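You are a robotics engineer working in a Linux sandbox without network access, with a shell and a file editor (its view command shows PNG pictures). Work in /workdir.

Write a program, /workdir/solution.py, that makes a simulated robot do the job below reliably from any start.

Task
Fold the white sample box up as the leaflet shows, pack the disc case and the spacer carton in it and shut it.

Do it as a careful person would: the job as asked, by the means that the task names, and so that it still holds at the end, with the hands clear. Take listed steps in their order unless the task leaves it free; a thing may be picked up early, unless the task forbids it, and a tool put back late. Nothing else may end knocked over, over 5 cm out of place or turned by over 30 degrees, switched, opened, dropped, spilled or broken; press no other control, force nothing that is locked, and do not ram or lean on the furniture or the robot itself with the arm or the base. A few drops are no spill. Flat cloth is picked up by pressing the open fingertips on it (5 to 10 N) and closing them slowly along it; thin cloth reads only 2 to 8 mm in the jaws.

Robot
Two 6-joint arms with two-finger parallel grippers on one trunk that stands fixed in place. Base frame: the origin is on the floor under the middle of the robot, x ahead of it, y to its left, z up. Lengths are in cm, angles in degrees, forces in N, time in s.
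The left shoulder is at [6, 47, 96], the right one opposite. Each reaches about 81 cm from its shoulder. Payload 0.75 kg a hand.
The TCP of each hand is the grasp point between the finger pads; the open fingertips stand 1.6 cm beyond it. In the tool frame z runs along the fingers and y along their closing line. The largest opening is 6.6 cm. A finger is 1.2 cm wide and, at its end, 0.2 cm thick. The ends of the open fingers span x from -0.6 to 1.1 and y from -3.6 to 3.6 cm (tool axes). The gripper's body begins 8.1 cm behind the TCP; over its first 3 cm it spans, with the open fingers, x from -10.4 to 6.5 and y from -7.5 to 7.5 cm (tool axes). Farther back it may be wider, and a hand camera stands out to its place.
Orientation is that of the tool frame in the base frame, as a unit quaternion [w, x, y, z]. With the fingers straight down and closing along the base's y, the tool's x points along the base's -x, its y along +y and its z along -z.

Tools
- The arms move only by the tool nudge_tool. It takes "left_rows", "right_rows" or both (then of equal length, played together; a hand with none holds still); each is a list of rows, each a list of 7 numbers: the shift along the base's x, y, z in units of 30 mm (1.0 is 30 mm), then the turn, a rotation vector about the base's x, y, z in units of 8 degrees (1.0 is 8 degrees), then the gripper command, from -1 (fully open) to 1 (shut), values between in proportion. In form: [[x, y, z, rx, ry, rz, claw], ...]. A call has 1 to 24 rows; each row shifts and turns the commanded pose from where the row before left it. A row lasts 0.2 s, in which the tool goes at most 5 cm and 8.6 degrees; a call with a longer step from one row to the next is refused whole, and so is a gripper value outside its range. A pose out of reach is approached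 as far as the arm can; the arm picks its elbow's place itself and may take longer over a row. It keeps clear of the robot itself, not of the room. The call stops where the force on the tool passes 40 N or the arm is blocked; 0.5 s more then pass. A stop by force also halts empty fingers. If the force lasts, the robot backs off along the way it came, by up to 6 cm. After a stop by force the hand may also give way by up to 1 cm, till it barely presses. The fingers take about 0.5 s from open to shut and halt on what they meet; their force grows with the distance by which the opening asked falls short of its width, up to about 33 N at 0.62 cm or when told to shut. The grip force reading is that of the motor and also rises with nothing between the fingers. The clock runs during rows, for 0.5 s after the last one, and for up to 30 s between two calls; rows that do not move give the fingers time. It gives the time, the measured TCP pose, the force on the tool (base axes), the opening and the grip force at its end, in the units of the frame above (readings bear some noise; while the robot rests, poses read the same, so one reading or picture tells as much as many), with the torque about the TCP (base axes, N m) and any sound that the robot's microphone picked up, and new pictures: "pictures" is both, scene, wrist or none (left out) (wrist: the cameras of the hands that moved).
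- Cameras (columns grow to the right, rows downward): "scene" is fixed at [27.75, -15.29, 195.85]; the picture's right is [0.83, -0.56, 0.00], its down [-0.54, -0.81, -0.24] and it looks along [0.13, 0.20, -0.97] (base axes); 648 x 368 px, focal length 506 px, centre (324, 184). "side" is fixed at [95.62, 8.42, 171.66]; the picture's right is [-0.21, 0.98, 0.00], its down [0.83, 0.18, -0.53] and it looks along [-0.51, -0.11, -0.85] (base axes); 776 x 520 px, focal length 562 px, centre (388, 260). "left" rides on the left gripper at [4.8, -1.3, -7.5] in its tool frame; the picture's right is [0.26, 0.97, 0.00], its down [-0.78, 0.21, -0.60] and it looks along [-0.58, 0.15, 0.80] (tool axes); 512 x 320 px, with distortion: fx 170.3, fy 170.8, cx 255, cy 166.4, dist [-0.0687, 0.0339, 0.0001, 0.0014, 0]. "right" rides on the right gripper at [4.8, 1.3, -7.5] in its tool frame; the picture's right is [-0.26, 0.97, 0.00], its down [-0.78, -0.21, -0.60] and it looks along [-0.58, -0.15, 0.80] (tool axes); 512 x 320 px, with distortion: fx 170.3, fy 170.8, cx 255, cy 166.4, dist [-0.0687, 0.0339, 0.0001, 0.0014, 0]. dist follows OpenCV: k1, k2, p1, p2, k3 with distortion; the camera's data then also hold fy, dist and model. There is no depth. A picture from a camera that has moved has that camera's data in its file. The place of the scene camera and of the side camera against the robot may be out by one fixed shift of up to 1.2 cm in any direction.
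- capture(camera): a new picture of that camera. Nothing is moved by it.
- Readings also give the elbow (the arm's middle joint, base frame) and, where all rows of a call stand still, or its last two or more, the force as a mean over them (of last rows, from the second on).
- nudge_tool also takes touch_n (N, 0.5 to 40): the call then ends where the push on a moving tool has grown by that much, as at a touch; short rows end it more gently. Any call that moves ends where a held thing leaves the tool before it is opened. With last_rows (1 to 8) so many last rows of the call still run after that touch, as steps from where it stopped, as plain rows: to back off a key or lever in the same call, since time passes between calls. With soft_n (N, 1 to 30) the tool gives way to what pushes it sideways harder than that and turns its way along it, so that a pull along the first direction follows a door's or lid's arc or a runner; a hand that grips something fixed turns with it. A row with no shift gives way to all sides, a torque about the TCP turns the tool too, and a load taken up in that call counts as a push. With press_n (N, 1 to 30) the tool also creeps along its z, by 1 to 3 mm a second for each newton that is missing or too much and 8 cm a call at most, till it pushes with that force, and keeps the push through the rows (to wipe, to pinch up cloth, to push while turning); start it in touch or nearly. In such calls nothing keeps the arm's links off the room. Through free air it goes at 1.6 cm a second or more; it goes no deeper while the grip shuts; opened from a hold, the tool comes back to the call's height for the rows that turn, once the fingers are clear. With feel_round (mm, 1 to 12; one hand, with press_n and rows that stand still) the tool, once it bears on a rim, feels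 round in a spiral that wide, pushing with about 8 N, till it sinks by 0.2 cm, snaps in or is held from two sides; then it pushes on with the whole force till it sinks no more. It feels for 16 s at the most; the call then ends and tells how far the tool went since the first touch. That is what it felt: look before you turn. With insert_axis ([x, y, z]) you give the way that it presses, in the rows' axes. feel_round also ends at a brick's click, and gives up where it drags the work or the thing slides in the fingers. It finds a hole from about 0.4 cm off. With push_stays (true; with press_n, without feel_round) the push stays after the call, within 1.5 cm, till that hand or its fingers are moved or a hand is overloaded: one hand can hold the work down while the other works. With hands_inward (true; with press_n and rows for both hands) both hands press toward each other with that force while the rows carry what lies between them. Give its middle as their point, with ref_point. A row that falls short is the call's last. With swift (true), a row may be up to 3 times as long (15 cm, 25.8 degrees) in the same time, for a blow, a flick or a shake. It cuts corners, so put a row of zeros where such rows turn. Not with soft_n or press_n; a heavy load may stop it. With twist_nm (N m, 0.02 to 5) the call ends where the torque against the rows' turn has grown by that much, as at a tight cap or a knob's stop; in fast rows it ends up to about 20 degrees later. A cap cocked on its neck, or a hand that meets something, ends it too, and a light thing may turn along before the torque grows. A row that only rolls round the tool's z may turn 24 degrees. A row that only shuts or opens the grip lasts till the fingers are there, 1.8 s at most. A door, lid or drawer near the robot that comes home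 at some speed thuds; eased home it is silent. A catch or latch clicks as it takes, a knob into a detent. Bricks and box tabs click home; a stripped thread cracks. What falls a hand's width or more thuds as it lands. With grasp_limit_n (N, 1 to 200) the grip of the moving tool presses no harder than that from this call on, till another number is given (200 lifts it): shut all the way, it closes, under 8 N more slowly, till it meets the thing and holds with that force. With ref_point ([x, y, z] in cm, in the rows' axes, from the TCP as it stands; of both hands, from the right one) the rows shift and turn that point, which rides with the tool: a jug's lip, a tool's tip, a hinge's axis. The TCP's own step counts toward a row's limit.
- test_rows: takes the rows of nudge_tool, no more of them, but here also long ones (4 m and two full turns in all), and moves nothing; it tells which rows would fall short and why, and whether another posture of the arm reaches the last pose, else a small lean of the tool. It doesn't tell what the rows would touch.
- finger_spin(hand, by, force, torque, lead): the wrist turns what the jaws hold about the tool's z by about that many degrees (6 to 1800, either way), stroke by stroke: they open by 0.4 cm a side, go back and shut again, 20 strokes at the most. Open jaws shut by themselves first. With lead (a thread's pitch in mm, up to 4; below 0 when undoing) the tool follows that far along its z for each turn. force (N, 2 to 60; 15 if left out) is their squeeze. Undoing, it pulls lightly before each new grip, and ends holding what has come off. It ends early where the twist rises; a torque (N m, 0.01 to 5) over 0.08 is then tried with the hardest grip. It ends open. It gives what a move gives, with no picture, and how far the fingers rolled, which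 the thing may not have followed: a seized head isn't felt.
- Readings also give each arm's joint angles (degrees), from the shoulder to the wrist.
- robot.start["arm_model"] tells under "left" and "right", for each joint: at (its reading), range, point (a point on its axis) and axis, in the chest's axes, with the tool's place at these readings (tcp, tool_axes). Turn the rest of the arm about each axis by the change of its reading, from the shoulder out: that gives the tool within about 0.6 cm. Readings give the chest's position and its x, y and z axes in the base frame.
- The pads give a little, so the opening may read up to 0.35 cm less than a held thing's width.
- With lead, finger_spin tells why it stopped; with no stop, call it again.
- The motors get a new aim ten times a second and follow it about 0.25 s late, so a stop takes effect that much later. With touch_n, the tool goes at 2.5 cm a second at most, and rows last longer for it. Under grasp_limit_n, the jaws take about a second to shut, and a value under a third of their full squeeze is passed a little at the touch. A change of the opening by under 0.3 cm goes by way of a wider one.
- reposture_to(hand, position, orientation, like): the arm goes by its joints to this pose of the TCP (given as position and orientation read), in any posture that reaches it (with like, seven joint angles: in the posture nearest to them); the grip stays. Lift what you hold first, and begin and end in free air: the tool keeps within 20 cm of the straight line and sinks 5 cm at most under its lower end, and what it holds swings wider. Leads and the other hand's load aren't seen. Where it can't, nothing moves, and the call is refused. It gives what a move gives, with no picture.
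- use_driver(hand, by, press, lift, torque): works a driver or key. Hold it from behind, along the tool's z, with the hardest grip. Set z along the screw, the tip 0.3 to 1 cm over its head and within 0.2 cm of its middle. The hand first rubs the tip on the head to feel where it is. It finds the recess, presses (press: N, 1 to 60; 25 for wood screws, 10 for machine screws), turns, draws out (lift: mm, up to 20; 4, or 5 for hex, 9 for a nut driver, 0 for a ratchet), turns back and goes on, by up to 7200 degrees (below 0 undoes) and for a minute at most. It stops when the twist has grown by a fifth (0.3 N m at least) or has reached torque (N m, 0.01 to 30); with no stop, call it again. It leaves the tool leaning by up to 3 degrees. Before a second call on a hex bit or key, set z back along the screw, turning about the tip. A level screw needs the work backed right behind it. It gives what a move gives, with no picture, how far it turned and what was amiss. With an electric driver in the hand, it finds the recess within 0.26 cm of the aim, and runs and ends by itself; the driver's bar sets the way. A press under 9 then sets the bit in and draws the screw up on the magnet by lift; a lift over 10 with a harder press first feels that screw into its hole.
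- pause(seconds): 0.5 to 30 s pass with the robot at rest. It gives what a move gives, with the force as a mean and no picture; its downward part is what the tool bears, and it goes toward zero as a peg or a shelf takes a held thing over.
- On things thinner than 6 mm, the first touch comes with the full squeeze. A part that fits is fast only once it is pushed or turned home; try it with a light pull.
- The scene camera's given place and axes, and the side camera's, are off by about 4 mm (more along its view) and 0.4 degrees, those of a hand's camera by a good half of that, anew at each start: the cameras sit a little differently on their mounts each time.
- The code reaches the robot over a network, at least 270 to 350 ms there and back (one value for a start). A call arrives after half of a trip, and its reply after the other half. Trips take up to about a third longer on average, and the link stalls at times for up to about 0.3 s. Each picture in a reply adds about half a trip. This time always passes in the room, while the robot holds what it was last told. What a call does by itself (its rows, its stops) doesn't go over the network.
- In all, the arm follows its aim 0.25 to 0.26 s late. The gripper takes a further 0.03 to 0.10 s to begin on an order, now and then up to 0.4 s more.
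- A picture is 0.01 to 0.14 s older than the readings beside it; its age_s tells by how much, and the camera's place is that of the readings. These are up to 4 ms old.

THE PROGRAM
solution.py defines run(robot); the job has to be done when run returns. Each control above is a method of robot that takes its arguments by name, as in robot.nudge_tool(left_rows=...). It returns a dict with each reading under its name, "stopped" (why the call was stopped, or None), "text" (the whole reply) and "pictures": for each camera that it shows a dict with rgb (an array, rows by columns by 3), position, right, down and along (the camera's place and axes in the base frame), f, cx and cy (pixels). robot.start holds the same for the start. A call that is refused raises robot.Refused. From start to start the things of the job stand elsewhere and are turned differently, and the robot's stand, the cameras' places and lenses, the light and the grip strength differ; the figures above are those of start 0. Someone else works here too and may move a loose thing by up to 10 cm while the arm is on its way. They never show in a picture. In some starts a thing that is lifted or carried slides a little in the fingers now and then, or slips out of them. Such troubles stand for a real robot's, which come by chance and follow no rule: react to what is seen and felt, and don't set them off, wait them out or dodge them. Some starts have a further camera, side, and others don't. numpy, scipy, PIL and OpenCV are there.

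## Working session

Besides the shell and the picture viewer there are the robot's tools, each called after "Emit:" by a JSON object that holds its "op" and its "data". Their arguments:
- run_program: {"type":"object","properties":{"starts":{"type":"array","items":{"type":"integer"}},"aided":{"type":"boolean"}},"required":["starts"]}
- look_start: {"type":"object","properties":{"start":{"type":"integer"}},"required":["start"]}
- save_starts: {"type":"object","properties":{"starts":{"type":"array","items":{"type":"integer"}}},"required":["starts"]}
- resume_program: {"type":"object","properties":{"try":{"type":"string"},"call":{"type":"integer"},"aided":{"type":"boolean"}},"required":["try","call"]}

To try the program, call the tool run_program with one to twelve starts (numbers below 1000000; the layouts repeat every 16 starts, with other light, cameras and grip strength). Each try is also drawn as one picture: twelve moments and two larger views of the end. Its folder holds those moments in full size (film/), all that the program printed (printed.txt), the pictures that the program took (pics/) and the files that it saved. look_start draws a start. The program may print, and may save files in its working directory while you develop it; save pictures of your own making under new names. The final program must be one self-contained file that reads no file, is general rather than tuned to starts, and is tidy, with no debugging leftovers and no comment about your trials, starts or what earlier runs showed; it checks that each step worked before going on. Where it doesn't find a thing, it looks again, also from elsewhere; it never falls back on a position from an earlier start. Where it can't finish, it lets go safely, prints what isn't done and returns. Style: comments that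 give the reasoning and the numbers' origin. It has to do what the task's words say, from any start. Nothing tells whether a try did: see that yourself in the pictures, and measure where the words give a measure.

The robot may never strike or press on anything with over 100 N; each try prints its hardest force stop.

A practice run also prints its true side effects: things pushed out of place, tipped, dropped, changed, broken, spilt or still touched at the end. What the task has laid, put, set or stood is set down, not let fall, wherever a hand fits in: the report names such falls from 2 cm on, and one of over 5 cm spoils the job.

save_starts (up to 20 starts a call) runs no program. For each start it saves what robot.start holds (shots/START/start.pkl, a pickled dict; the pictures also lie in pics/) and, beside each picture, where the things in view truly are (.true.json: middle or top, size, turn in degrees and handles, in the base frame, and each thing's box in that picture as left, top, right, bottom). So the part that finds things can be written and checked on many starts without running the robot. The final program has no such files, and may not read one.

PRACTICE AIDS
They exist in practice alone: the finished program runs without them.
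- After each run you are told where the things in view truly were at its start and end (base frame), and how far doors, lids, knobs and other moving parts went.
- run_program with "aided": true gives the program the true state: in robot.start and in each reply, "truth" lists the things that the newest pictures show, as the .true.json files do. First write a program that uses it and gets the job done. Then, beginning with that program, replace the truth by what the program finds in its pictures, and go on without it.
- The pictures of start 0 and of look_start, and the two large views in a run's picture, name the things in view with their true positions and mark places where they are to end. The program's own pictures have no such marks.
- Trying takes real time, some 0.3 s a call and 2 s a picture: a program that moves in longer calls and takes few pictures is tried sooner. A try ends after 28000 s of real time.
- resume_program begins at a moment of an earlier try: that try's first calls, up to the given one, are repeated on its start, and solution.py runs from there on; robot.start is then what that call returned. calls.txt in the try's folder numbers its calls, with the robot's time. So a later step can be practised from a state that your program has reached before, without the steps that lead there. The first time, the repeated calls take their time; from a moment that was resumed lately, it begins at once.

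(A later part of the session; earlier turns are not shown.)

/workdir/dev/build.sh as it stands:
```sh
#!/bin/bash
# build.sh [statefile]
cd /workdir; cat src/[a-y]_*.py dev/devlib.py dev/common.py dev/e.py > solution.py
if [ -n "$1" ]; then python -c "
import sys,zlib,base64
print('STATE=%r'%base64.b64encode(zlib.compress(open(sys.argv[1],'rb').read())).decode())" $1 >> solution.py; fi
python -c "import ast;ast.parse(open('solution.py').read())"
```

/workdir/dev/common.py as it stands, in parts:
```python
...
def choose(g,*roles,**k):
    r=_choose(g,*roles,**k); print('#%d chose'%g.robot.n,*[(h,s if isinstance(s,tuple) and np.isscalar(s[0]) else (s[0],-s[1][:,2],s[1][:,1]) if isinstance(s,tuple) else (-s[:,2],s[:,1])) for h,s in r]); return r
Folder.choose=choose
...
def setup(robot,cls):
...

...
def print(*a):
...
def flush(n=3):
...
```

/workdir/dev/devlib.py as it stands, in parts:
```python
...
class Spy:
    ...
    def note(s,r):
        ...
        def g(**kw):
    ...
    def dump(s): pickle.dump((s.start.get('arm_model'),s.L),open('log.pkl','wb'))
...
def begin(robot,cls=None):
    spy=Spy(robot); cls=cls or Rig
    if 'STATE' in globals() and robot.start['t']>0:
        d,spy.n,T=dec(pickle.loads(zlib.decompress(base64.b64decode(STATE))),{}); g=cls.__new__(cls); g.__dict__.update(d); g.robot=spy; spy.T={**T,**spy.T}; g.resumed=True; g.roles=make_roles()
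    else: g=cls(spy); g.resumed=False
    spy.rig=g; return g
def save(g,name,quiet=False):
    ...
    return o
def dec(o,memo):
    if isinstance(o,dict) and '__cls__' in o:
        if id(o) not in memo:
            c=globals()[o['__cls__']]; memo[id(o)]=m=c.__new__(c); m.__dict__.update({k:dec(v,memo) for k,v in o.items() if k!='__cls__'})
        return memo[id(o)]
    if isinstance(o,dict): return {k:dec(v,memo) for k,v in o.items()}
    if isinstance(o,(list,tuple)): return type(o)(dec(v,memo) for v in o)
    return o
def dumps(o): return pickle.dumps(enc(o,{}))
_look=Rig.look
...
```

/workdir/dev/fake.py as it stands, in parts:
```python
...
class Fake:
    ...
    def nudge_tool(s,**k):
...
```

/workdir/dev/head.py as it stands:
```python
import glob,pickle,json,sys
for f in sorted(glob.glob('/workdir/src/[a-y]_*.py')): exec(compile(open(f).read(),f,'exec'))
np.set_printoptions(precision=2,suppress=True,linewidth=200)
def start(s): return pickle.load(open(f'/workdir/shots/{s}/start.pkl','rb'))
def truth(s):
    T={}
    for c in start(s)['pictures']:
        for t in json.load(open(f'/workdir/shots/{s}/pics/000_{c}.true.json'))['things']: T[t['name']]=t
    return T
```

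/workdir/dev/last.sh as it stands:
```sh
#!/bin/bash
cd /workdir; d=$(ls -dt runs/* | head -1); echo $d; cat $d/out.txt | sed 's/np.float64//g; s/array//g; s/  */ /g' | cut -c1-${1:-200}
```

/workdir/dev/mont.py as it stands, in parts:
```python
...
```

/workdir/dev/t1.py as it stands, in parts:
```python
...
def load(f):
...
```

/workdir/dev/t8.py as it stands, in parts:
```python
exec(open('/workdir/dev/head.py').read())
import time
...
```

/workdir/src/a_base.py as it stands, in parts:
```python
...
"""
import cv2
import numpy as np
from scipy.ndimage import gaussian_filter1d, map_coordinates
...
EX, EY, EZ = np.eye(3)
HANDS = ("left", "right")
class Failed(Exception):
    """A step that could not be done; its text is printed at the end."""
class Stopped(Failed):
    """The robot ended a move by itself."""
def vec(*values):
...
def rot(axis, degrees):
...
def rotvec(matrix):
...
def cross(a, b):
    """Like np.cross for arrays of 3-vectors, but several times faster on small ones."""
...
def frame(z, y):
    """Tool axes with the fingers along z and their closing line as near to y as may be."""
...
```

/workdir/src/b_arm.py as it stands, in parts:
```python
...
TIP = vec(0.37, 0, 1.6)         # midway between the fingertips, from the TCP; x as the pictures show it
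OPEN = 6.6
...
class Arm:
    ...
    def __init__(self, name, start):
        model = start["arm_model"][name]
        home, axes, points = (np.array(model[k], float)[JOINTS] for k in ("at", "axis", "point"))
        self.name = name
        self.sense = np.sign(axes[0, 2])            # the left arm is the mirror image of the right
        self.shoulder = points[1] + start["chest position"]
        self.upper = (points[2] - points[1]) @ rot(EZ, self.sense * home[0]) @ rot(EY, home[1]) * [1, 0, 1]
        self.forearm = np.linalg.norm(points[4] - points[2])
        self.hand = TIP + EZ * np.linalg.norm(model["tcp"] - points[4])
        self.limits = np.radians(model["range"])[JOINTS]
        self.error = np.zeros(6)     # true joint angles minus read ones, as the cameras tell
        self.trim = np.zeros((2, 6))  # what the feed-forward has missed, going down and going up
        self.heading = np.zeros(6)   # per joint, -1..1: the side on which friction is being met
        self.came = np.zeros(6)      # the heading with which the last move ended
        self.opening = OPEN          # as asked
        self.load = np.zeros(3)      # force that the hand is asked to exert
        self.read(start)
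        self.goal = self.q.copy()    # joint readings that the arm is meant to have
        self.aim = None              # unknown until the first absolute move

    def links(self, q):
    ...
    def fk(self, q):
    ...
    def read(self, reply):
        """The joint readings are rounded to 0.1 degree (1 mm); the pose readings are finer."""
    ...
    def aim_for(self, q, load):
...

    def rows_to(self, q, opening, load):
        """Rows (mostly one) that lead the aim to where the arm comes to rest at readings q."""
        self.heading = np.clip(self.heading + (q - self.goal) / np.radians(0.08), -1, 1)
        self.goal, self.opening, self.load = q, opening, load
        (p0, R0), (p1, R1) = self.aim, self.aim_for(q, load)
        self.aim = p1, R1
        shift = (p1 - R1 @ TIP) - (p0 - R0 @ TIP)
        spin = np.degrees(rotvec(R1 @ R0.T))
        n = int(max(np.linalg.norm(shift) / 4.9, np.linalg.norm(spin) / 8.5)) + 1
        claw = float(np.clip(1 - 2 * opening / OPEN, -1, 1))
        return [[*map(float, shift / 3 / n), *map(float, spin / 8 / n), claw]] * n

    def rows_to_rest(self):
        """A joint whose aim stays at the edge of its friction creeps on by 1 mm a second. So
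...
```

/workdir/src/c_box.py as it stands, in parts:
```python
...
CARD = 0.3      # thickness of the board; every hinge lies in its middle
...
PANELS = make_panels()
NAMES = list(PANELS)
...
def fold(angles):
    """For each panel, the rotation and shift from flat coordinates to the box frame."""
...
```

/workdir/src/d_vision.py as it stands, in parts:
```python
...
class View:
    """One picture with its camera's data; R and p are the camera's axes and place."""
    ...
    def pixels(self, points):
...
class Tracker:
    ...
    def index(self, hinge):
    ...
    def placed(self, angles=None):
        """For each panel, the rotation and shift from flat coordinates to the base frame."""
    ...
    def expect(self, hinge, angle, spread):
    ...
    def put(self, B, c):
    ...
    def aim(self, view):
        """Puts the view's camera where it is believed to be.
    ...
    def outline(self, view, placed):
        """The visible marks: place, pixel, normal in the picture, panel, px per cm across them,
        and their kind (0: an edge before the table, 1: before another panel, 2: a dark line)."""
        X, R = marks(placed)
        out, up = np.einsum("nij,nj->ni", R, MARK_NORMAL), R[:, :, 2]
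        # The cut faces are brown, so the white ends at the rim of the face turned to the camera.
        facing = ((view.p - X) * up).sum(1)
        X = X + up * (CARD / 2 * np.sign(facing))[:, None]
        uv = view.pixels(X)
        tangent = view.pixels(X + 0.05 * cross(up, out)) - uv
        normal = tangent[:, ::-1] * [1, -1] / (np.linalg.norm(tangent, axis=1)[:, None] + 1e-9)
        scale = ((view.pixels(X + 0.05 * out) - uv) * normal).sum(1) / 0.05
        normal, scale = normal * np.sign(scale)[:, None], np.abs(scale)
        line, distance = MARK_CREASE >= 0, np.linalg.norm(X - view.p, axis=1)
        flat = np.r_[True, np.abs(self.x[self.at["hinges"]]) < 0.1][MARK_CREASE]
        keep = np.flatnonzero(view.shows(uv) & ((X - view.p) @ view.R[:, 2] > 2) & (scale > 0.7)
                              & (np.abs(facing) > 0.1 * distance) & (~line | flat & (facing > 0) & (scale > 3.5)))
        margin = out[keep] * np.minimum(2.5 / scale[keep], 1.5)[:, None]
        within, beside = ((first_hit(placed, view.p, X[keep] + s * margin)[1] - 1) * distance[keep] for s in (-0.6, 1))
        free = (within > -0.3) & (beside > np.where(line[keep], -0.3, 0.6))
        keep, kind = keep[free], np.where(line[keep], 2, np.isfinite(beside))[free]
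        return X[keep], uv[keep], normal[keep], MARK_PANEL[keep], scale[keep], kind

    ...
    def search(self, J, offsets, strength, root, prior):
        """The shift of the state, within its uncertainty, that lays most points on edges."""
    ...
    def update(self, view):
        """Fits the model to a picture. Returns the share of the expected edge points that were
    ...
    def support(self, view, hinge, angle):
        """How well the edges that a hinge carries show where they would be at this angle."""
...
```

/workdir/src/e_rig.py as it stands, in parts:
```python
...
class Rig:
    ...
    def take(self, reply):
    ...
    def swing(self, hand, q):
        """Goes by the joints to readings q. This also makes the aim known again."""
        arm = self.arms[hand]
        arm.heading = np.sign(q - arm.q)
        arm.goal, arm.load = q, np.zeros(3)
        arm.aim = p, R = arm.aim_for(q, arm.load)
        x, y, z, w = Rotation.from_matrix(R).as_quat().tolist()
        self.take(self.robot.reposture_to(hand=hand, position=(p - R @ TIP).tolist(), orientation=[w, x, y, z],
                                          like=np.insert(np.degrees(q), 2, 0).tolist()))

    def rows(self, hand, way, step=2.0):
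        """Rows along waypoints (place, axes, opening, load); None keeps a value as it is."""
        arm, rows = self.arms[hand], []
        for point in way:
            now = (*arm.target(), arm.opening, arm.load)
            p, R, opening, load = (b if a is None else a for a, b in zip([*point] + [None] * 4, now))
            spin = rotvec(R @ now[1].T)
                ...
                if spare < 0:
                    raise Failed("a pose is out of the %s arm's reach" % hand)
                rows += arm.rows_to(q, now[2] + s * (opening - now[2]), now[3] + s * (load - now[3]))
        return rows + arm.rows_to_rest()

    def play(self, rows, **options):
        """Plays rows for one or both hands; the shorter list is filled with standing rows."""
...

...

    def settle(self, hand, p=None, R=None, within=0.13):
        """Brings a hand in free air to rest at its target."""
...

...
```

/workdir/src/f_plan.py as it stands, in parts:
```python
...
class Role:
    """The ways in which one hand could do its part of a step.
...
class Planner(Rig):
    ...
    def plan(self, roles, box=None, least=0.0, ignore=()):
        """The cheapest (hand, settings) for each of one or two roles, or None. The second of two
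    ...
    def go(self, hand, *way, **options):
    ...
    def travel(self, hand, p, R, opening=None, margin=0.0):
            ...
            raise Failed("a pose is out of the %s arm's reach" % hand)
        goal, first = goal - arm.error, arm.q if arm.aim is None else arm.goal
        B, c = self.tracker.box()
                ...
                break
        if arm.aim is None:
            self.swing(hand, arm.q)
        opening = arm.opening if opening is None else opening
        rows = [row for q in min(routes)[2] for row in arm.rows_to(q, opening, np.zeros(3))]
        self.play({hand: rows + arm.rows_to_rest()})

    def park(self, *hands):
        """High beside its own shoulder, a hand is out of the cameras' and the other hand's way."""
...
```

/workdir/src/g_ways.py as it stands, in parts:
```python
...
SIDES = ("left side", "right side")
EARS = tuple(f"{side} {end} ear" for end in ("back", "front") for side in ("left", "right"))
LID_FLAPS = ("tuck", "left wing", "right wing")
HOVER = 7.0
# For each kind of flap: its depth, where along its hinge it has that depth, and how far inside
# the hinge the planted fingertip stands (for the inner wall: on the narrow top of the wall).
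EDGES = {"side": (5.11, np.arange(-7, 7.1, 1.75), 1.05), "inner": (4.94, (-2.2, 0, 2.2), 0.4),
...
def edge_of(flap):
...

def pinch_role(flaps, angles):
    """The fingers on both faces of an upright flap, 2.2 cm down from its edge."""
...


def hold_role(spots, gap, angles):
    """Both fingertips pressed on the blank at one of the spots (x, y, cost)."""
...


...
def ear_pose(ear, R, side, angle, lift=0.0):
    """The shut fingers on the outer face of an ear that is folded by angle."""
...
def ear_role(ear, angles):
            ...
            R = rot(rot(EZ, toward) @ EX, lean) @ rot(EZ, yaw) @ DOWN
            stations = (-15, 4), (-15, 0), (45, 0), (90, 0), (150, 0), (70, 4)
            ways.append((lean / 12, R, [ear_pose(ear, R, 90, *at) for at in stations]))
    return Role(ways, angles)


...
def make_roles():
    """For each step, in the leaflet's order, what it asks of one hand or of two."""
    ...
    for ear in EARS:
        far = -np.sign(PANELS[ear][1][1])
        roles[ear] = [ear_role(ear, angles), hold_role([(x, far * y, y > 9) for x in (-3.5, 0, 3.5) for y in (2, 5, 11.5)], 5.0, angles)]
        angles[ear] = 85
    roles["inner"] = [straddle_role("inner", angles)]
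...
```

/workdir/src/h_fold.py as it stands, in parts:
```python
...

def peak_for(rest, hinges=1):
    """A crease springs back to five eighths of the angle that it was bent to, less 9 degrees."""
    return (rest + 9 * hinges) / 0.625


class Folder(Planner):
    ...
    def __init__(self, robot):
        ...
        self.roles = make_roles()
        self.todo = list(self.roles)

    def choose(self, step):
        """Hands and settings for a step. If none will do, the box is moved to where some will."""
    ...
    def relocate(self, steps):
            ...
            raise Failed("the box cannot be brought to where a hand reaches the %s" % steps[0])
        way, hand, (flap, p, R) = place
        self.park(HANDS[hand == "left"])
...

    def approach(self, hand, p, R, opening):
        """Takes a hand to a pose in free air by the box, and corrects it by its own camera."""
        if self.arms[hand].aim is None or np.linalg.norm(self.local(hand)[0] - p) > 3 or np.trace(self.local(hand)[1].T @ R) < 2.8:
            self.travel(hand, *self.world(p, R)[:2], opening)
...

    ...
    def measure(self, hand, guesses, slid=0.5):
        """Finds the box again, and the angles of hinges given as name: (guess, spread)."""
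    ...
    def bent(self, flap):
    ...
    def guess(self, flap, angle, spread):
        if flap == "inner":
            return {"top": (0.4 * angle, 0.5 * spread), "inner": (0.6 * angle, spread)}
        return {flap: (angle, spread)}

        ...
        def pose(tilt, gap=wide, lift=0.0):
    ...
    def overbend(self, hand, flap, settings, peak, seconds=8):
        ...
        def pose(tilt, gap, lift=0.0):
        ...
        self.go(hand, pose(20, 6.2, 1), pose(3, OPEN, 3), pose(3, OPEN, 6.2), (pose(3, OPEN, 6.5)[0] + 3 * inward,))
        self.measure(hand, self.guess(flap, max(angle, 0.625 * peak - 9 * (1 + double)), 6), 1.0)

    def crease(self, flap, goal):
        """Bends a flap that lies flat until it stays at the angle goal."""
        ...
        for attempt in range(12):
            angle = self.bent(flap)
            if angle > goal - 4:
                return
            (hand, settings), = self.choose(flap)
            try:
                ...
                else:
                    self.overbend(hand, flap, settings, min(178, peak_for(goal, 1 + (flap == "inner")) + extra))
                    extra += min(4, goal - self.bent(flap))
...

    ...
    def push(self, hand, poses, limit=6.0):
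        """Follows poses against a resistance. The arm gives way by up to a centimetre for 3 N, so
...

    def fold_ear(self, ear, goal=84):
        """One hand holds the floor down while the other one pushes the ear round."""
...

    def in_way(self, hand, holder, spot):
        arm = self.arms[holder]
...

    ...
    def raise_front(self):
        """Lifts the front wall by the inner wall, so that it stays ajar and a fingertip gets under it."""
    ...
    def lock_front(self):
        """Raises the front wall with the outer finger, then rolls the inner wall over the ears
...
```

```bash
cd /workdir; python - <<'EOF'
s=open('src/a_base.py').read()
s=s.replace('"""\nimport cv2','"""\nimport re\n\nimport cv2')
open('src/a_base.py','w').write(s)
s=open('src/b_arm.py').read()
a=s.index('    def rows_to(self')
s=s[:a]+'''    def lead_to(self, q, opening, load):
        """The aim (place, axes, opening) that brings the arm to rest at the readings q."""
        self.heading = np.clip(self.heading + (q - self.goal) / np.radians(0.08), -1, 1)
        self.goal, self.opening, self.load = q, opening, load
        return (*self.aim_for(q, load), opening)

    def lead_to_rest(self):
        """A joint whose aim stays at the edge of its friction creeps on by 1 mm a second. So
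        the aim waits one row for the arm to arrive and then returns to the middle."""
        wait = self.lead_to(self.goal, self.opening, self.load)
        self.came, self.heading = self.heading, np.zeros(6)
        return [wait, self.lead_to(self.goal, self.opening, self.load)]


def rows_between(before, aim):
    """The rows (mostly one) that lead from one aim to the next."""
    (p0, R0), (p1, R1, opening) = before[:2], aim
    shift = (p1 - R1 @ TIP) - (p0 - R0 @ TIP)
    spin = np.degrees(rotvec(R1 @ R0.T))
    n = int(max(np.linalg.norm(shift) / 4.9, np.linalg.norm(spin) / 8.5)) + 1
    claw = float(np.clip(1 - 2 * opening / OPEN, -1, 1))
    return [[*map(float, shift / 3 / n), *map(float, spin / 8 / n), claw]] * n
'''
s=s.replace('''        self.goal = self.q.copy()    # joint readings that the arm is meant to have
        self.aim = None              # unknown until the first absolute move
''','''        self.halted()

    def halted(self):
        """After a stop the aim is the measured pose of that moment, which is known only roughly."""
        self.goal = self.q.copy()    # joint readings that the arm is meant to have
        self.aim, self.sure = self.fk(self.q)[:2], False
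''')
open('src/b_arm.py','w').write(s)
s=open('src/e_rig.py').read()
s=s.replace('''        arm.aim = p, R = arm.aim_for(q, arm.load)
''','''        arm.aim = p, R = arm.aim_for(q, arm.load)
        arm.sure = True
''')
s=s.replace('''    def rows(self, hand, way, step=2.0):
        """Rows along waypoints''','''    def aims(self, hand, way, step=2.0):
        """Aims along waypoints''').replace("arm, rows = self.arms[hand], []","arm, aims = self.arms[hand], []")
s=s.replace('''                rows += arm.rows_to(q, now[2] + s * (opening - now[2]), now[3] + s * (load - now[3]))
        return rows + arm.rows_to_rest()''','''                aims.append(arm.lead_to(q, now[2] + s * (opening - now[2]), now[3] + s * (load - now[3])))
        return aims + arm.lead_to_rest()''')
a=s.index('    def play('); b=s.index('    def settle(')
s=s[:a]+'''    def play(self, hand, aims, carrying=False, **options):
        """Sends aims as rows. Fingers that fold a flap touch and leave it as if they had lost a
        held thing; that stop is passed over unless the hand is carrying something."""
        arm = self.arms[hand]
        while aims:
            legs = [rows_between(*pair) for pair in zip([arm.aim] + aims, aims[:24])]
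            ends = np.cumsum([len(leg) for leg in legs])
            n = np.searchsorted(ends, 24, "right")
            self.take(self.robot.nudge_tool(**{hand + "_rows": sum(legs[:n], [])}, **options))
            arm.aim, stop = aims[n - 1], self.reply["stopped"]
            if stop:
                if carrying or "left the tool" not in stop:
                    arm.halted()
                    raise Stopped(stop)
                arm.aim, arm.sure = arm.fk(arm.q)[:2], False
                row = re.search(r"row (\\d+)", stop)
                n = max(1, min(np.searchsorted(ends, int(row[1]) if row else 24), n - 1))
            aims = aims[n:]

    def move(self, hand, *way, step=2.0, **options):
        self.play(hand, self.aims(hand, way, step), **options)

    def withdraw(self, hand, opening=None):
        """Opens a hand a little and lifts it by 7 cm from wherever it has stopped."""
        arm = self.arms[hand]
        p, R = arm.pose()
        arm.goal, arm.load, arm.opening = arm.q.copy(), np.zeros(3), arm.gap
        self.move(hand, (p + 0.3 * EZ, R, min(OPEN, arm.gap + 1) if opening is None else opening), (), (p + 7 * EZ,))
        self.swing(hand, arm.goal)

'''+s[b:]
open('src/e_rig.py','w').write(s)
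s=open('src/f_plan.py').read()
s=s.replace("goal, first = goal - arm.error, arm.q if arm.aim is None else arm.goal","goal, first = goal - arm.error, arm.goal")
s=s.replace('''        if arm.aim is None:
            self.swing(hand, arm.q)
''','''        if not arm.sure:
            self.swing(hand, first)
''')
s=s.replace('''        rows = [row for q in min(routes)[2] for row in arm.rows_to(q, opening, np.zeros(3))]
        self.play({hand: rows + arm.rows_to_rest()})''','''        self.play(hand, [arm.lead_to(q, opening, np.zeros(3)) for q in min(routes)[2]] + arm.lead_to_rest(), carrying=margin > 0)''')
open('src/f_plan.py','w').write(s)
s=open('src/h_fold.py').read()
s=s.replace("if self.arms[hand].aim is None or np","if not self.arms[hand].sure or np")
open('src/h_fold.py','w').write(s)
s=open('dev/devlib.py').read()
s=s.replace("g.resumed=True; g.roles=make_roles()","g.resumed=True; g.roles=make_roles(); [a.__dict__.setdefault('sure',True) for a in g.arms.values()]")
open('dev/devlib.py','w').write(s)
EOF
dev/build.sh runs/042_start5/state_left_side.pkl
```

```text
(no output)
```

Emit:
{"op": "resume_program", "data": {"try": "runs/042_start5", "call": 270, "aided": true}}

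```text
start 5: the program ran to its end; ended at 840 s after 60 calls; force stops 0; side effects: none; picture: runs/047_start5/film.png
truly, at the start (base frame, cm): white sample box middle [38.2, -2.6, 74.1], turned -1.0 degrees; disc case middle [33.4, -30.8, 75.1], turned -81.0 degrees; white sample box inside top [38.2, -2.4, 74.3], turned -1.0 degrees; spacer carton middle [51.9, -30.3, 75.1], turned -156.0 degrees; white sample box inner wall middle [38.0, -20.0, 74.1], turned to -0.0 degrees (shut 90.0, open 0.0); white sample box wall top middle [38.0, -17.2, 74.1], turned to -0.0 degrees (shut 90.0, open 0.0); white sample box left back ear middle [26.6, 9.2, 74.1], turned to 0.0 degrees (shut 90.0, open 0.0); white sample box left side middle [26.5, -2.4, 74.1], turned to 0.0 degrees (shut 90.0, open 0.0); white sample box front wall middle [38.1, -14.3, 74.1], turned to -0.0 degrees (shut 90.0, open 0.0); white sample box back wall middle [38.3, 9.2, 74.1], turned to -0.0 degrees (shut 90.0, open 0.0); white sample box right front ear middle [49.8, -14.4, 74.1], turned to -0.0 degrees (shut 90.0, open 0.0); white sample box left lid wing middle [27.7, 20.8, 74.1], turned to 0.0 degrees (shut 90.0, open 0.0); white sample box left front ear middle [26.4, -14.2, 74.1], turned to -0.0 degrees (shut 90.0, open 0.0); white sample box lid middle [38.4, 20.4, 74.1], turned to 0.0 degrees (shut 90.0, open 0.0); white sample box right back ear middle [50.0, 9.0, 74.1], turned to 0.0 degrees (shut 90.0, open 0.0); white sample box right side middle [49.9, -2.7, 74.1], turned to 0.0 degrees (shut 90.0, open 0.0)
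truly, at the end (base frame, cm): white sample box middle [43.0, 9.3, 74.1], turned -13.0 degrees; disc case middle [33.4, -30.8, 75.1], turned -81.0 degrees; white sample box inside top [43.0, 9.4, 74.3], turned -13.0 degrees; spacer carton middle [51.9, -30.3, 75.1], turned -156.0 degrees; white sample box back wall middle [45.6, 20.7, 74.2], turned to 0.2 degrees (shut 90.0, open 0.0); white sample box left side middle [34.4, 11.3, 76.7], turned to 97.5 degrees (shut 90.0, open 0.0); white sample box right back ear middle [55.1, 18.4, 76.6], turned to -6.9 degrees (shut 90.0, open 0.0); white sample box right side middle [52.1, 7.1, 76.7], turned to 83.8 degrees (shut 90.0, open 0.0); white sample box lid middle [48.2, 31.6, 74.2], turned to -0.2 degrees (shut 90.0, open 0.0); white sample box left lid wing middle [37.9, 34.4, 74.2], turned to 0.0 degrees (shut 90.0, open 0.0); white sample box left front ear middle [29.9, 1.2, 77.0], turned to -45.2 degrees (shut 90.0, open 0.0); white sample box front wall middle [40.3, -2.1, 74.2], turned to 0.2 degrees (shut 90.0, open 0.0); white sample box right lid wing middle [58.7, 29.5, 74.2], turned to 0.2 degrees (shut 90.0, open 0.0); white sample box wall top middle [39.6, -5.0, 74.2], turned to -0.1 degrees (shut 90.0, open 0.0); white sample box right front ear middle [49.8, -4.4, 76.6], turned to -6.7 degrees (shut 90.0, open 0.0); white sample box inner wall middle [38.9, -7.7, 74.2], turned to -0.0 degrees (shut 90.0, open 0.0)
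truly, parts that move: white sample box inner wall turns from 90 (shut) to 0 (open) degrees: -0 at the start, -0 to -0 on the way, -0 at the end; white sample box wall top turns from 90 (shut) to 0 (open) degrees: -0 at the start, -0.1 to -0 on the way, -0.1 at the end; white sample box left back ear turns from 90 (shut) to 0 (open) degrees: 0 at the start, -78.8 to 0 on the way, -45.2 at the end; white sample box left side turns from 90 (shut) to 0 (open) degrees: 0 at the start, 0 to 162.5 on the way, 97.5 at the end; white sample box front wall turns from 90 (shut) to 0 (open) degrees: -0 at the start, -0 to 0.3 on the way, 0.2 at the end; white sample box back wall turns from 90 (shut) to 0 (open) degrees: -0 at the start, -0 to 0.3 on the way, 0.2 at the end; white sample box right front ear turns from 90 (shut) to 0 (open) degrees: -0 at the start, -6.7 to -0 on the way, -6.7 at the end; white sample box left lid wing turns from 90 (shut) to 0 (open) degrees: 0 at the start, 0 to 0 on the way, 0 at the end
#330 measured left side guess 102 seen 107.1+-0.6 true 97.5; fit 1.00 177 box off [-0.35  0.57] 0.5
```

```bash
cd /workdir; dev/last.sh 170
```

```text
runs/047_start5
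#270 chose ('left', ((7.0), 0, 1))
 #276 over 153.0 gap 3.08 g5 F [-5. 1. 19.] miss [-0.25 -0.03 0.04] LBE=-25 LS=146 RFE=-7 LFE=-25 RBE=-7 RS=84
 #277 held 153.0 gap 3.06 g4 F [-4. 1. 18.] miss [-0.12 -0.03 0. ] LBE=-28 LS=147 RFE=-7 LFE=-28 RBE=-7 RS=84
#281 measured left side guess 87 seen 86.4+-0.9 true 87.7; fit 1.01 158 box off [-0.3 0.58] 0.5
 #287 over 153.0 gap 3.13 g5 F [-9. 2. 18.] miss [-0.17 0.02 0.03] LBE=-28 LS=147 RFE=-7 LFE=-28 RBE=-7 RS=84
 #288 held 153.0 gap 3.10 g4 F [-4. 1. 19.] miss [-0.07 -0.01 0.02] LBE=-28 LS=147 RFE=-7 LFE=-28 RBE=-7 RS=84
#292 measured left side guess 87 seen 85.3+-1.0 true 87.7; fit 1.05 177 box off [-0.33 0.59] 0.4
 #298 over 165.0 gap 2.58 g6 F [-6. 1. 24.] miss [-0.2 0.01 0.54] LBE=-36 LS=151 RFE=-7 LFE=-36 RBE=-7 RS=84
 #299 held 165.0 gap 2.46 g3 F [-3. -0. 16.] miss [-0.01 0.04 0.05] LBE=-75 LS=161 RFE=-7 LFE=-75 RBE=-7 RS=84
#303 measured left side guess 94 seen 94.6+-0.6 true 95.9; fit 0.96 177 box off [-0.25 0.59] 0.4
 #312 over 178.0 gap 2.07 g2 F [-4. 3. 26.] miss [-0.09 0.12 0.71] LBE=-77 LS=162 RFE=-7 LFE=-77 RBE=-7 RS=84
 #313 held 178.0 gap 2.07 g2 F [-3. 3. 27.] miss [-0.06 0.1 0.7 ] LBE=-79 LS=162 RFE=-7 LFE=-79 RBE=-7 RS=84
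#317 measured left side guess 102 seen 106.9+-0.7 true 97.4; fit 0.99 178 box off [-0.35 0.6 ] 0.3
 #325 over 178.0 gap 2.09 g3 F [-5. 4. 26.] miss [-0.15 0.12 0.73] LBE=-78 LS=162 RFE=-7 LFE=-78 RBE=-7 RS=84
 #326 held 178.0 gap 2.09 g2 F [-3. 3. 27.] miss [-0.07 0.06 0.71] LBE=-79 LS=162 RFE=-7 LFE=-79 RBE=-7 RS=84
#330 measured left side guess 102 seen 107.1+-0.6 true 97.5; fit 1.00 177 box off [-0.35 0.57] 0.5
```

```bash
cd /workdir; ls runs/047_start5/v3* ; python dev/mont.py 2 0.75 1 runs/047_start5/v330l.jpg runs/047_start5/v303l.jpg
```

```text
runs/047_start5/v302s.jpg
runs/047_start5/v303l.jpg
runs/047_start5/v308l.jpg
runs/047_start5/v316s.jpg
runs/047_start5/v317l.jpg
runs/047_start5/v321l.jpg
runs/047_start5/v329s.jpg
runs/047_start5/v330l.jpg
```

View /workdir/dev/a.png

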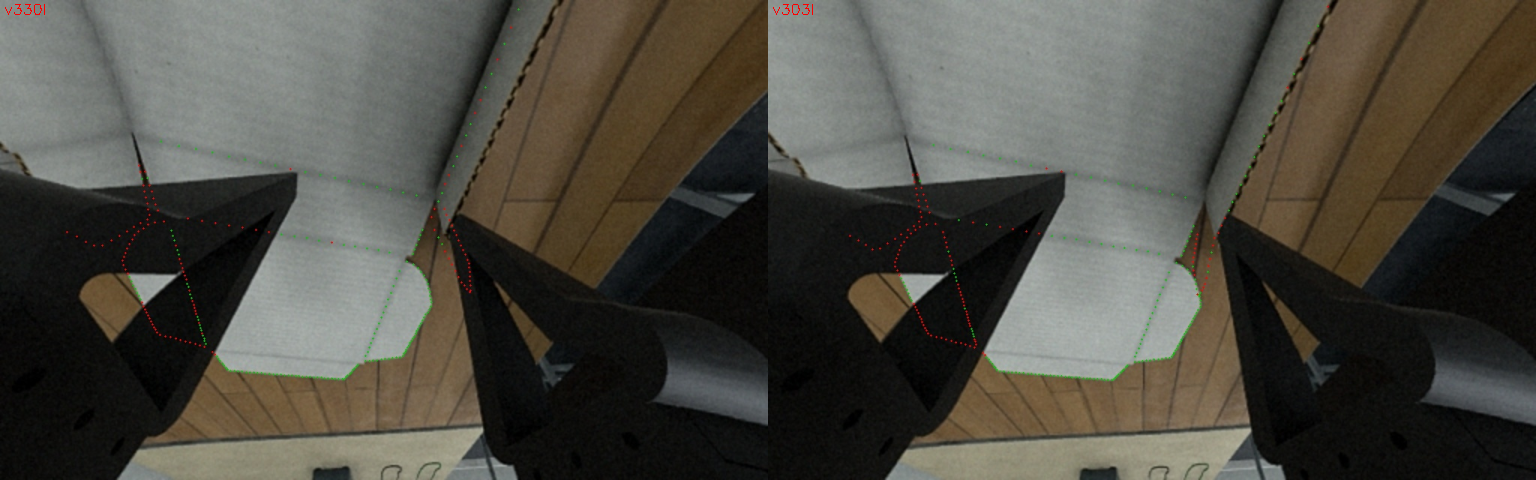

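```bash
cd /workdir; ls runs/047_start5/pics | tail -4; cat >> dev/head.py <<'EOF'
def load_state(path,cls=None):
    src=open('/workdir/dev/devlib.py').read(); a=src.index('def dec('); b=src.index('def dumps'); exec(src[a:b],globals())
    d,n,T=dec(pickle.load(open(path,'rb')),{}); cls=cls or Folder; g=cls.__new__(cls); g.__dict__.update(d); g.T=T; return g
def load_view(png):
    j=json.load(open(png[:-4]+'.json')); j['rgb']=cv2.imread(png)[...,::-1]; return View(png[:-4].split('_')[-1],j)
def drawfit(g,view,name,k=2):
    im=cv2.resize(view.rgb[...,::-1].astype('u1'),None,fx=k,fy=k,interpolation=cv2.INTER_CUBIC); uv,found,_=g.tracker.last
    for u,f in zip(uv,found): cv2.circle(im,(int((u[0]+.5)*k),int((u[1]+.5)*k)),1,(0,200,0) if f else (0,0,255),-1)
    cv2.imwrite(name,im)
EOF
python - <<'EOF'
exec(open('/workdir/dev/head.py').read())
g=load_state('runs/047_start5/state_330.pkl'); v=load_view(sorted(glob.glob('runs/047_start5/pics/*left.png'))[-1]); T=g.tracker; T.aim(v)
for a in np.arange(90,112,1.5):
    X,uv,n,panel,scale,kind=T.outline(v,T.placed({'left side':a})); m=panel==NAMES.index('left side')
    print(a,round(T.support(v,'left side',a),1),m.sum(),scale[m].mean().round(1) if m.any() else 0,np.bincount(kind[m],minlength=3))
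EOF
```

```text
383_scene.json
383_scene.png
384_left.json
384_left.png
90.0 1.2 20 8.0 [ 1 19  0]
91.5 6.4 20 7.5 [ 1 19  0]
93.0 10.0 20 7.0 [ 0 20  0]
94.5 9.0 20 6.5 [ 0 20  0]
96.0 9.6 20 5.9 [ 0 20  0]
97.5 10.7 20 5.4 [ 0 20  0]
99.0 6.1 20 4.8 [ 0 20  0]
100.5 2.9 20 4.2 [ 0 20  0]
102.0 3.8 20 3.6 [ 1 19  0]
103.5 6.9 20 3.0 [ 1 19  0]
105.0 11.0 20 2.4 [ 1 19  0]
106.5 12.0 20 1.8 [ 1 19  0]
108.0 2.4 0 0 [0 0 0]
109.5 1.8 0 0 [0 0 0]
111.0 1.0 0 0 [0 0 0]
```

```bash
cd /workdir; python - <<'EOF'
s=open('src/d_vision.py').read()
s=s.replace('''        X = X + up * (CARD / 2 * np.sign(facing))[:, None]
        uv = view.pixels(X)
''','''        rim = up * (CARD / 2 * np.sign(facing))[:, None]
        X = X + rim
        uv = view.pixels(X)
''')
s=s.replace('''        keep, kind = keep[free], np.where(line[keep], 2, np.isfinite(beside))[free]
''','''        cut = ((view.pixels(X - 2 * rim) - uv) * normal).sum(1)[keep]       # px of cut face in sight
        keep, kind = keep[free], np.where(line[keep], 2, np.isfinite(beside) & (cut < 0.9))[free]
''').replace("(0: an edge before the table, 1: before another panel, 2: a dark line)","(0: white against brown, 1: against another panel, 2: a dark line)")
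open('src/d_vision.py','w').write(s)

s=open('src/g_ways.py').read()
a=s.index('def pinch_role'); b=s.index('def hold_role')
s=s[:a]+'''def pinch_pose(settings, angles, lift=0.0):
    """The fingers on both faces of an upright flap, 2.2 cm down from its edge."""
    flap, along, lean, flip = settings
    (depth, _, _), (_, hinge, out, _), (M, t) = edge_of(flap), PANELS[flap], fold(angles)[flap]
    axis = np.abs(cross(out, EZ))
    p = M @ (hinge * (1 - axis) + along * axis + (depth - 2.2) * out) + t
    return p + lift * EZ, M @ rot(EZ, lean) @ frame(-out, flip * EZ)


def pinch_role(flaps, angles):
    """Pinches near the box's middle come first; they keep 3 cm off the ends of a flap's edge."""
    ways = []
    for flap in flaps:
        middle = np.mean(edge_of(flap)[1])
        for along in middle + (vec(-2.5, 0, 2.5) if "wing" in flap else vec(-5, -2.5, 0, 2.5, 5)):
            for s in [(flap, along, lean, flip) for lean in (0, -15, 15, -30, 30) for flip in (1, -1)]:
                poses = [(*pinch_pose(s, angles, lift), 3) for lift in (5, 0)]
                ways.append((abs(s[2]) / 20 + np.linalg.norm(poses[1][0]) / 8, s, poses))
    return Role(ways, angles)


'''+s[b:]
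s=s.replace('''        far = -np.sign(PANELS[ear][1][1])
        roles[ear] = [ear_role(ear, angles), hold_role([(x, far * y, y > 9) for x in (-3.5, 0, 3.5) for y in (2, 5, 11.5)], 5.0, angles)]
''','''        roles[ear] = [ear_role(ear, angles), pinch_role([PANELS[ear][0]], angles)]
''').replace("stations = (-15, 4), (-15, 0), (45, 0), (90, 0), (150, 0), (70, 4)","stations = (-60, 4), (-60, 0), (0, 0), (45, 0), (90, 0), (150, 0), (70, 4)").replace("ear_pose(ear, R, 90, *at)","ear_pose(ear, R, HELD, *at)")
s=s.replace('''HOVER = 7.0
''','''HOVER = 7.0
HELD = 85       # a side is held at this angle while its ear is folded: past 92 the ear scrapes the blank
''')
open('src/g_ways.py','w').write(s)

s=open('src/h_fold.py').read()
s=s.replace('''def peak_for(rest, hinges=1):
    """A crease springs back to five eighths of the angle that it was bent to, less 9 degrees."""
    return (rest + 9 * hinges) / 0.625
''','''def peak_for(rest):
    """A crease springs back to five eighths of the angle that it was bent to, less 4 degrees. Its
    friction also keeps it at any angle up to 15 degrees short of that."""
    return (rest + 4) / 0.625
''')
s=s.replace("min(178, peak_for(goal, 1 + (flap == \"inner\")) + extra)","min(178, peak_for(goal) + 8 + 12 * (flap == \"inner\") + extra)")
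s=s.replace('''        self.measure(hand, self.guess(flap, max(angle, 0.625 * peak - 9 * (1 + double)), 6), 1.0)''','''        # A side that is laid right over swings its ears outward, as they meet the blank.
        ears = {ear: (np.interp(peak, (140, 165), (0, -35)), 10) for ear in EARS if PANELS[ear][0] == flap}
        self.measure(hand, {**self.guess(flap, max(angle, 0.625 * peak - 9 * (1 + double)), 6), **ears}, 1.0)''')
s=s.replace('''            return {"top": (0.4 * angle, 0.5 * spread), "inner": (0.6 * angle, spread)}
''','''            return {"inner": (angle, spread)}
''')
a=s.index('        way, hand, (flap, p, R) = place'); b=s.index('    def approach(')
s=s[:a]+'''        way, hand, settings = place
        self.park(HANDS[hand == "left"])
        p, R = self.pinch(hand, settings)
        self.move(hand, *((c + B @ (p + 0.1 * EZ), B @ R) for B, c in way), step=1)
        self.settle(hand, within=0.3)
        self.note("drawn", hand, self.found)
        self.tracker.put(*way[-1])
        self.unpinch(hand, settings)
        self.measure(hand, {settings[0]: (self.tracker.angles()[settings[0]], 3)}, 1.5)

    def pinch(self, hand, settings):
        angles = self.tracker.angles()
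        self.approach(hand, *pinch_pose(settings, angles, 5), 3.5)
        self.go(hand, pinch_pose(settings, angles), (None, None, 0), (), (), (), grasp_limit_n=25)
        if not 0.05 < self.arms[hand].gap < 0.6:
            raise Stopped("the fingers missed the %s" % settings[0])
        return pinch_pose(settings, angles)

    def unpinch(self, hand, settings):
        """Leaves a flap as far folded as it will stay; its friction keeps it where it is left."""
        flap, angles = settings[0], self.tracker.angles()
        if self.set.get(flap, 0) > 75:
            angles[flap] = min(self.set[flap], 92 if flap in SIDES else 100)
            self.go(hand, (*pinch_pose(settings, {**angles, flap: angles[flap] + 4}), None, 0 * EZ), (), step=0.3)
            self.tracker.expect(flap, angles[flap], 2)
        self.go(hand, (*pinch_pose(settings, angles), 3.5), (), pinch_pose(settings, angles, 5))

'''+s[b:]
s=s.replace('''        self.todo = list(self.roles)
''','''        self.todo = list(self.roles)
        self.set = {}       # the angles to which flaps have sprung back
''')
s=s.replace('''            angle = self.bent(flap)
            if angle > goal - 4:
                return
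''','''            angle = self.set[flap] = self.bent(flap)
            if angle > goal - 4:
                return
''')
a=s.index('    def fold_ear'); b=s.index('    def in_way')
s=s[:a]+'''    def fold_ear(self, ear, goal=89):
        """One hand pinches the side and presses it down while the other one pushes the ear round."""
        (hand, R), (holder, settings) = self.choose(ear)
        side, peak = PANELS[ear][0], peak_for(goal) + 6
        if self.in_way(hand, holder, pinch_pose(settings, self.tracker.angles())):
            self.park(hand)
        self.pinch(holder, settings)
        self.go(holder, pinch_pose(settings, {side: HELD}), (None, None, None, -12 * EZ), step=0.3)
        self.tracker.expect(side, HELD, 3)
        for _ in range(3):
            angle = self.tracker.angles()[ear]
            angle = -62 if angle < 20 else angle - 25
            self.approach(hand, *ear_pose(ear, R, HELD, angle, 3.5))
            self.go(hand, *(ear_pose(ear, R, HELD, a) for a in np.arange(angle, 135, 12)))
            self.push(hand, [ear_pose(ear, R, HELD, peak)] * 3, 3)
            self.go(hand, *((*ear_pose(ear, R, HELD, a), 0 * EZ) for a in np.arange(peak, 62, -15)), ear_pose(ear, R, HELD, 65, 4))
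            self.measure(hand, {ear: (goal, 7), side: (HELD, 3)}, 0.2)
            if self.tracker.angles()[ear] > goal - 7:
                break
            peak = min(165, peak + goal - self.tracker.angles()[ear])
        else:
            raise Failed("the %s would not stay folded" % ear)
        self.unpinch(holder, settings)

'''+s[b:]
open('src/h_fold.py','w').write(s)
s=open('dev/devlib.py').read()
s=s.replace("g.resumed=True; g.roles","g.resumed=True; g.__dict__.setdefault('set',{}); g.roles")
open('dev/devlib.py','w').write(s)
s=open('dev/common.py').read()
s=s.replace("s if isinstance(s,tuple) and np.isscalar(s[0])","s if isinstance(s,tuple) and np.isscalar(s[1])")
open('dev/common.py','w').write(s)
EOF
cat > dev/e.py <<'EOF'
def run(robot):
    g=setup(robot,Folder); g.todo=[s for s in g.roles if s in g.todo or s=='raise' and 'front' in g.todo]
    try:
        if 'left side' not in g.todo and not g.set: g.crease('left side',94); g.crease('right side',94)
        while g.todo:
            first=[s for s in g.todo[:2] if s in SIDES and g.plan(g.roles[s])]
            step=first[0] if first else g.todo[0]
            print('=====',step)
            if step in SIDES: g.crease(step,94)
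            elif step in EARS: g.fold_ear(step)
            elif step=='inner': g.crease(step,90)
            elif step=='raise': g.raise_front()
            elif step=='front': g.lock_front()
            else: g.crease(step,97)
            g.todo.remove(step); save(g,step.replace(' ','_'))
            if step=='front': break
    except Failed as e: print('FAILED',e)
    finally: g.robot.dump(); flush(1)
EOF
dev/build.sh runs/042_start5/state_left_side.pkl
```

```text
(no output)
```

Emit:
{"op": "resume_program", "data": {"try": "runs/042_start5", "call": 270, "aided": true}}

```text
start 5: the program ran to its end; ended at 1437 s after 352 calls; force stops 1, the hardest at 40 N; side effects: flatbox is still touched; picture: runs/048_start5/film.png
truly, at the start (base frame, cm): white sample box middle [38.2, -2.6, 74.1], turned -1.0 degrees; disc case middle [33.4, -30.8, 75.1], turned -81.0 degrees; white sample box inside top [38.2, -2.4, 74.3], turned -1.0 degrees; spacer carton middle [51.9, -30.3, 75.1], turned -156.0 degrees; white sample box inner wall middle [38.0, -20.0, 74.1], turned to -0.0 degrees (shut 90.0, open 0.0); white sample box wall top middle [38.0, -17.2, 74.1], turned to -0.0 degrees (shut 90.0, open 0.0); white sample box left back ear middle [26.6, 9.2, 74.1], turned to 0.0 degrees (shut 90.0, open 0.0); white sample box left side middle [26.5, -2.4, 74.1], turned to 0.0 degrees (shut 90.0, open 0.0); white sample box front wall middle [38.1, -14.3, 74.1], turned to -0.0 degrees (shut 90.0, open 0.0); white sample box back wall middle [38.3, 9.2, 74.1], turned to -0.0 degrees (shut 90.0, open 0.0); white sample box right front ear middle [49.8, -14.4, 74.1], turned to -0.0 degrees (shut 90.0, open 0.0); white sample box left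 lid wing middle [27.7, 20.8, 74.1], turned to 0.0 degrees (shut 90.0, open 0.0); white sample box left front ear middle [26.4, -14.2, 74.1], turned to -0.0 degrees (shut 90.0, open 0.0); white sample box lid middle [38.4, 20.4, 74.1], turned to 0.0 degrees (shut 90.0, open 0.0); white sample box right back ear middle [50.0, 9.0, 74.1], turned to 0.0 degrees (shut 90.0, open 0.0); white sample box right side middle [49.9, -2.7, 74.1], turned to 0.0 degrees (shut 90.0, open 0.0)
truly, at the end (base frame, cm): white sample box middle [34.1, 0.7, 74.1], turned 19.0 degrees; disc case middle [33.4, -30.8, 75.1], turned -81.0 degrees; white sample box inside top [34.0, 0.9, 74.3], turned 19.0 degrees; spacer carton middle [51.9, -30.3, 75.1], turned -156.0 degrees; white sample box inner wall middle [37.3, -8.7, 79.2], turned to 93.6 degrees (shut 90.0, open 0.0); white sample box right back ear middle [37.1, 11.3, 76.6], turned to 85.3 degrees (shut 90.0, open 0.0); white sample box wall top middle [38.1, -11.0, 78.5], turned to 26.4 degrees (shut 90.0, open 0.0); white sample box front wall middle [37.5, -9.5, 76.2], turned to 52.1 degrees (shut 90.0, open 0.0); white sample box right side middle [42.7, 3.6, 76.7], turned to 91.7 degrees (shut 90.0, open 0.0); white sample box back wall middle [30.3, 11.8, 74.1], turned to 0.1 degrees (shut 90.0, open 0.0); white sample box right front ear middle [42.8, -5.7, 76.6], turned to 88.8 degrees (shut 90.0, open 0.0); white sample box left front ear middle [31.1, -9.8, 76.7], turned to 87.4 degrees (shut 90.0, open 0.0); white sample box left back ear middle [25.3, 6.9, 76.7], turned to 92.7 degrees (shut 90.0, open 0.0); white sample box left side middle [25.4, -2.2, 76.7], turned to 90.1 degrees (shut 90.0, open 0.0); white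 sample box lid middle [26.7, 22.4, 74.2], turned to -0.1 degrees (shut 90.0, open 0.0); white sample box right lid wing middle [36.7, 26.2, 74.2], turned to 0.3 degrees (shut 90.0, open 0.0)
truly, parts that move: white sample box inner wall turns from 90 (shut) to 0 (open) degrees: -0 at the start, -0 to 155 on the way, 93.6 at the end; white sample box wall top turns from 90 (shut) to 0 (open) degrees: -0 at the start, -0.1 to 57 on the way, 26.4 at the end; white sample box left back ear turns from 90 (shut) to 0 (open) degrees: 0 at the start, -73.1 to 161.9 on the way, 92.7 at the end; white sample box left side turns from 90 (shut) to 0 (open) degrees: 0 at the start, 0 to 159.4 on the way, 90.1 at the end; white sample box front wall turns from 90 (shut) to 0 (open) degrees: -0 at the start, -0.3 to 90.6 on the way, 52.1 at the end; white sample box back wall turns from 90 (shut) to 0 (open) degrees: -0 at the start, -1.6 to 1.1 on the way, 0.1 at the end; white sample box right front ear turns from 90 (shut) to 0 (open) degrees: -0 at the start, -64.6 to 156 on the way, 88.8 at the end; white sample box left lid wing turns from 90 (shut) to 0 (open) degrees: 0 at the start, 0 to 0.5 on the way, 0.4 at the end
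STATE front call 622
```

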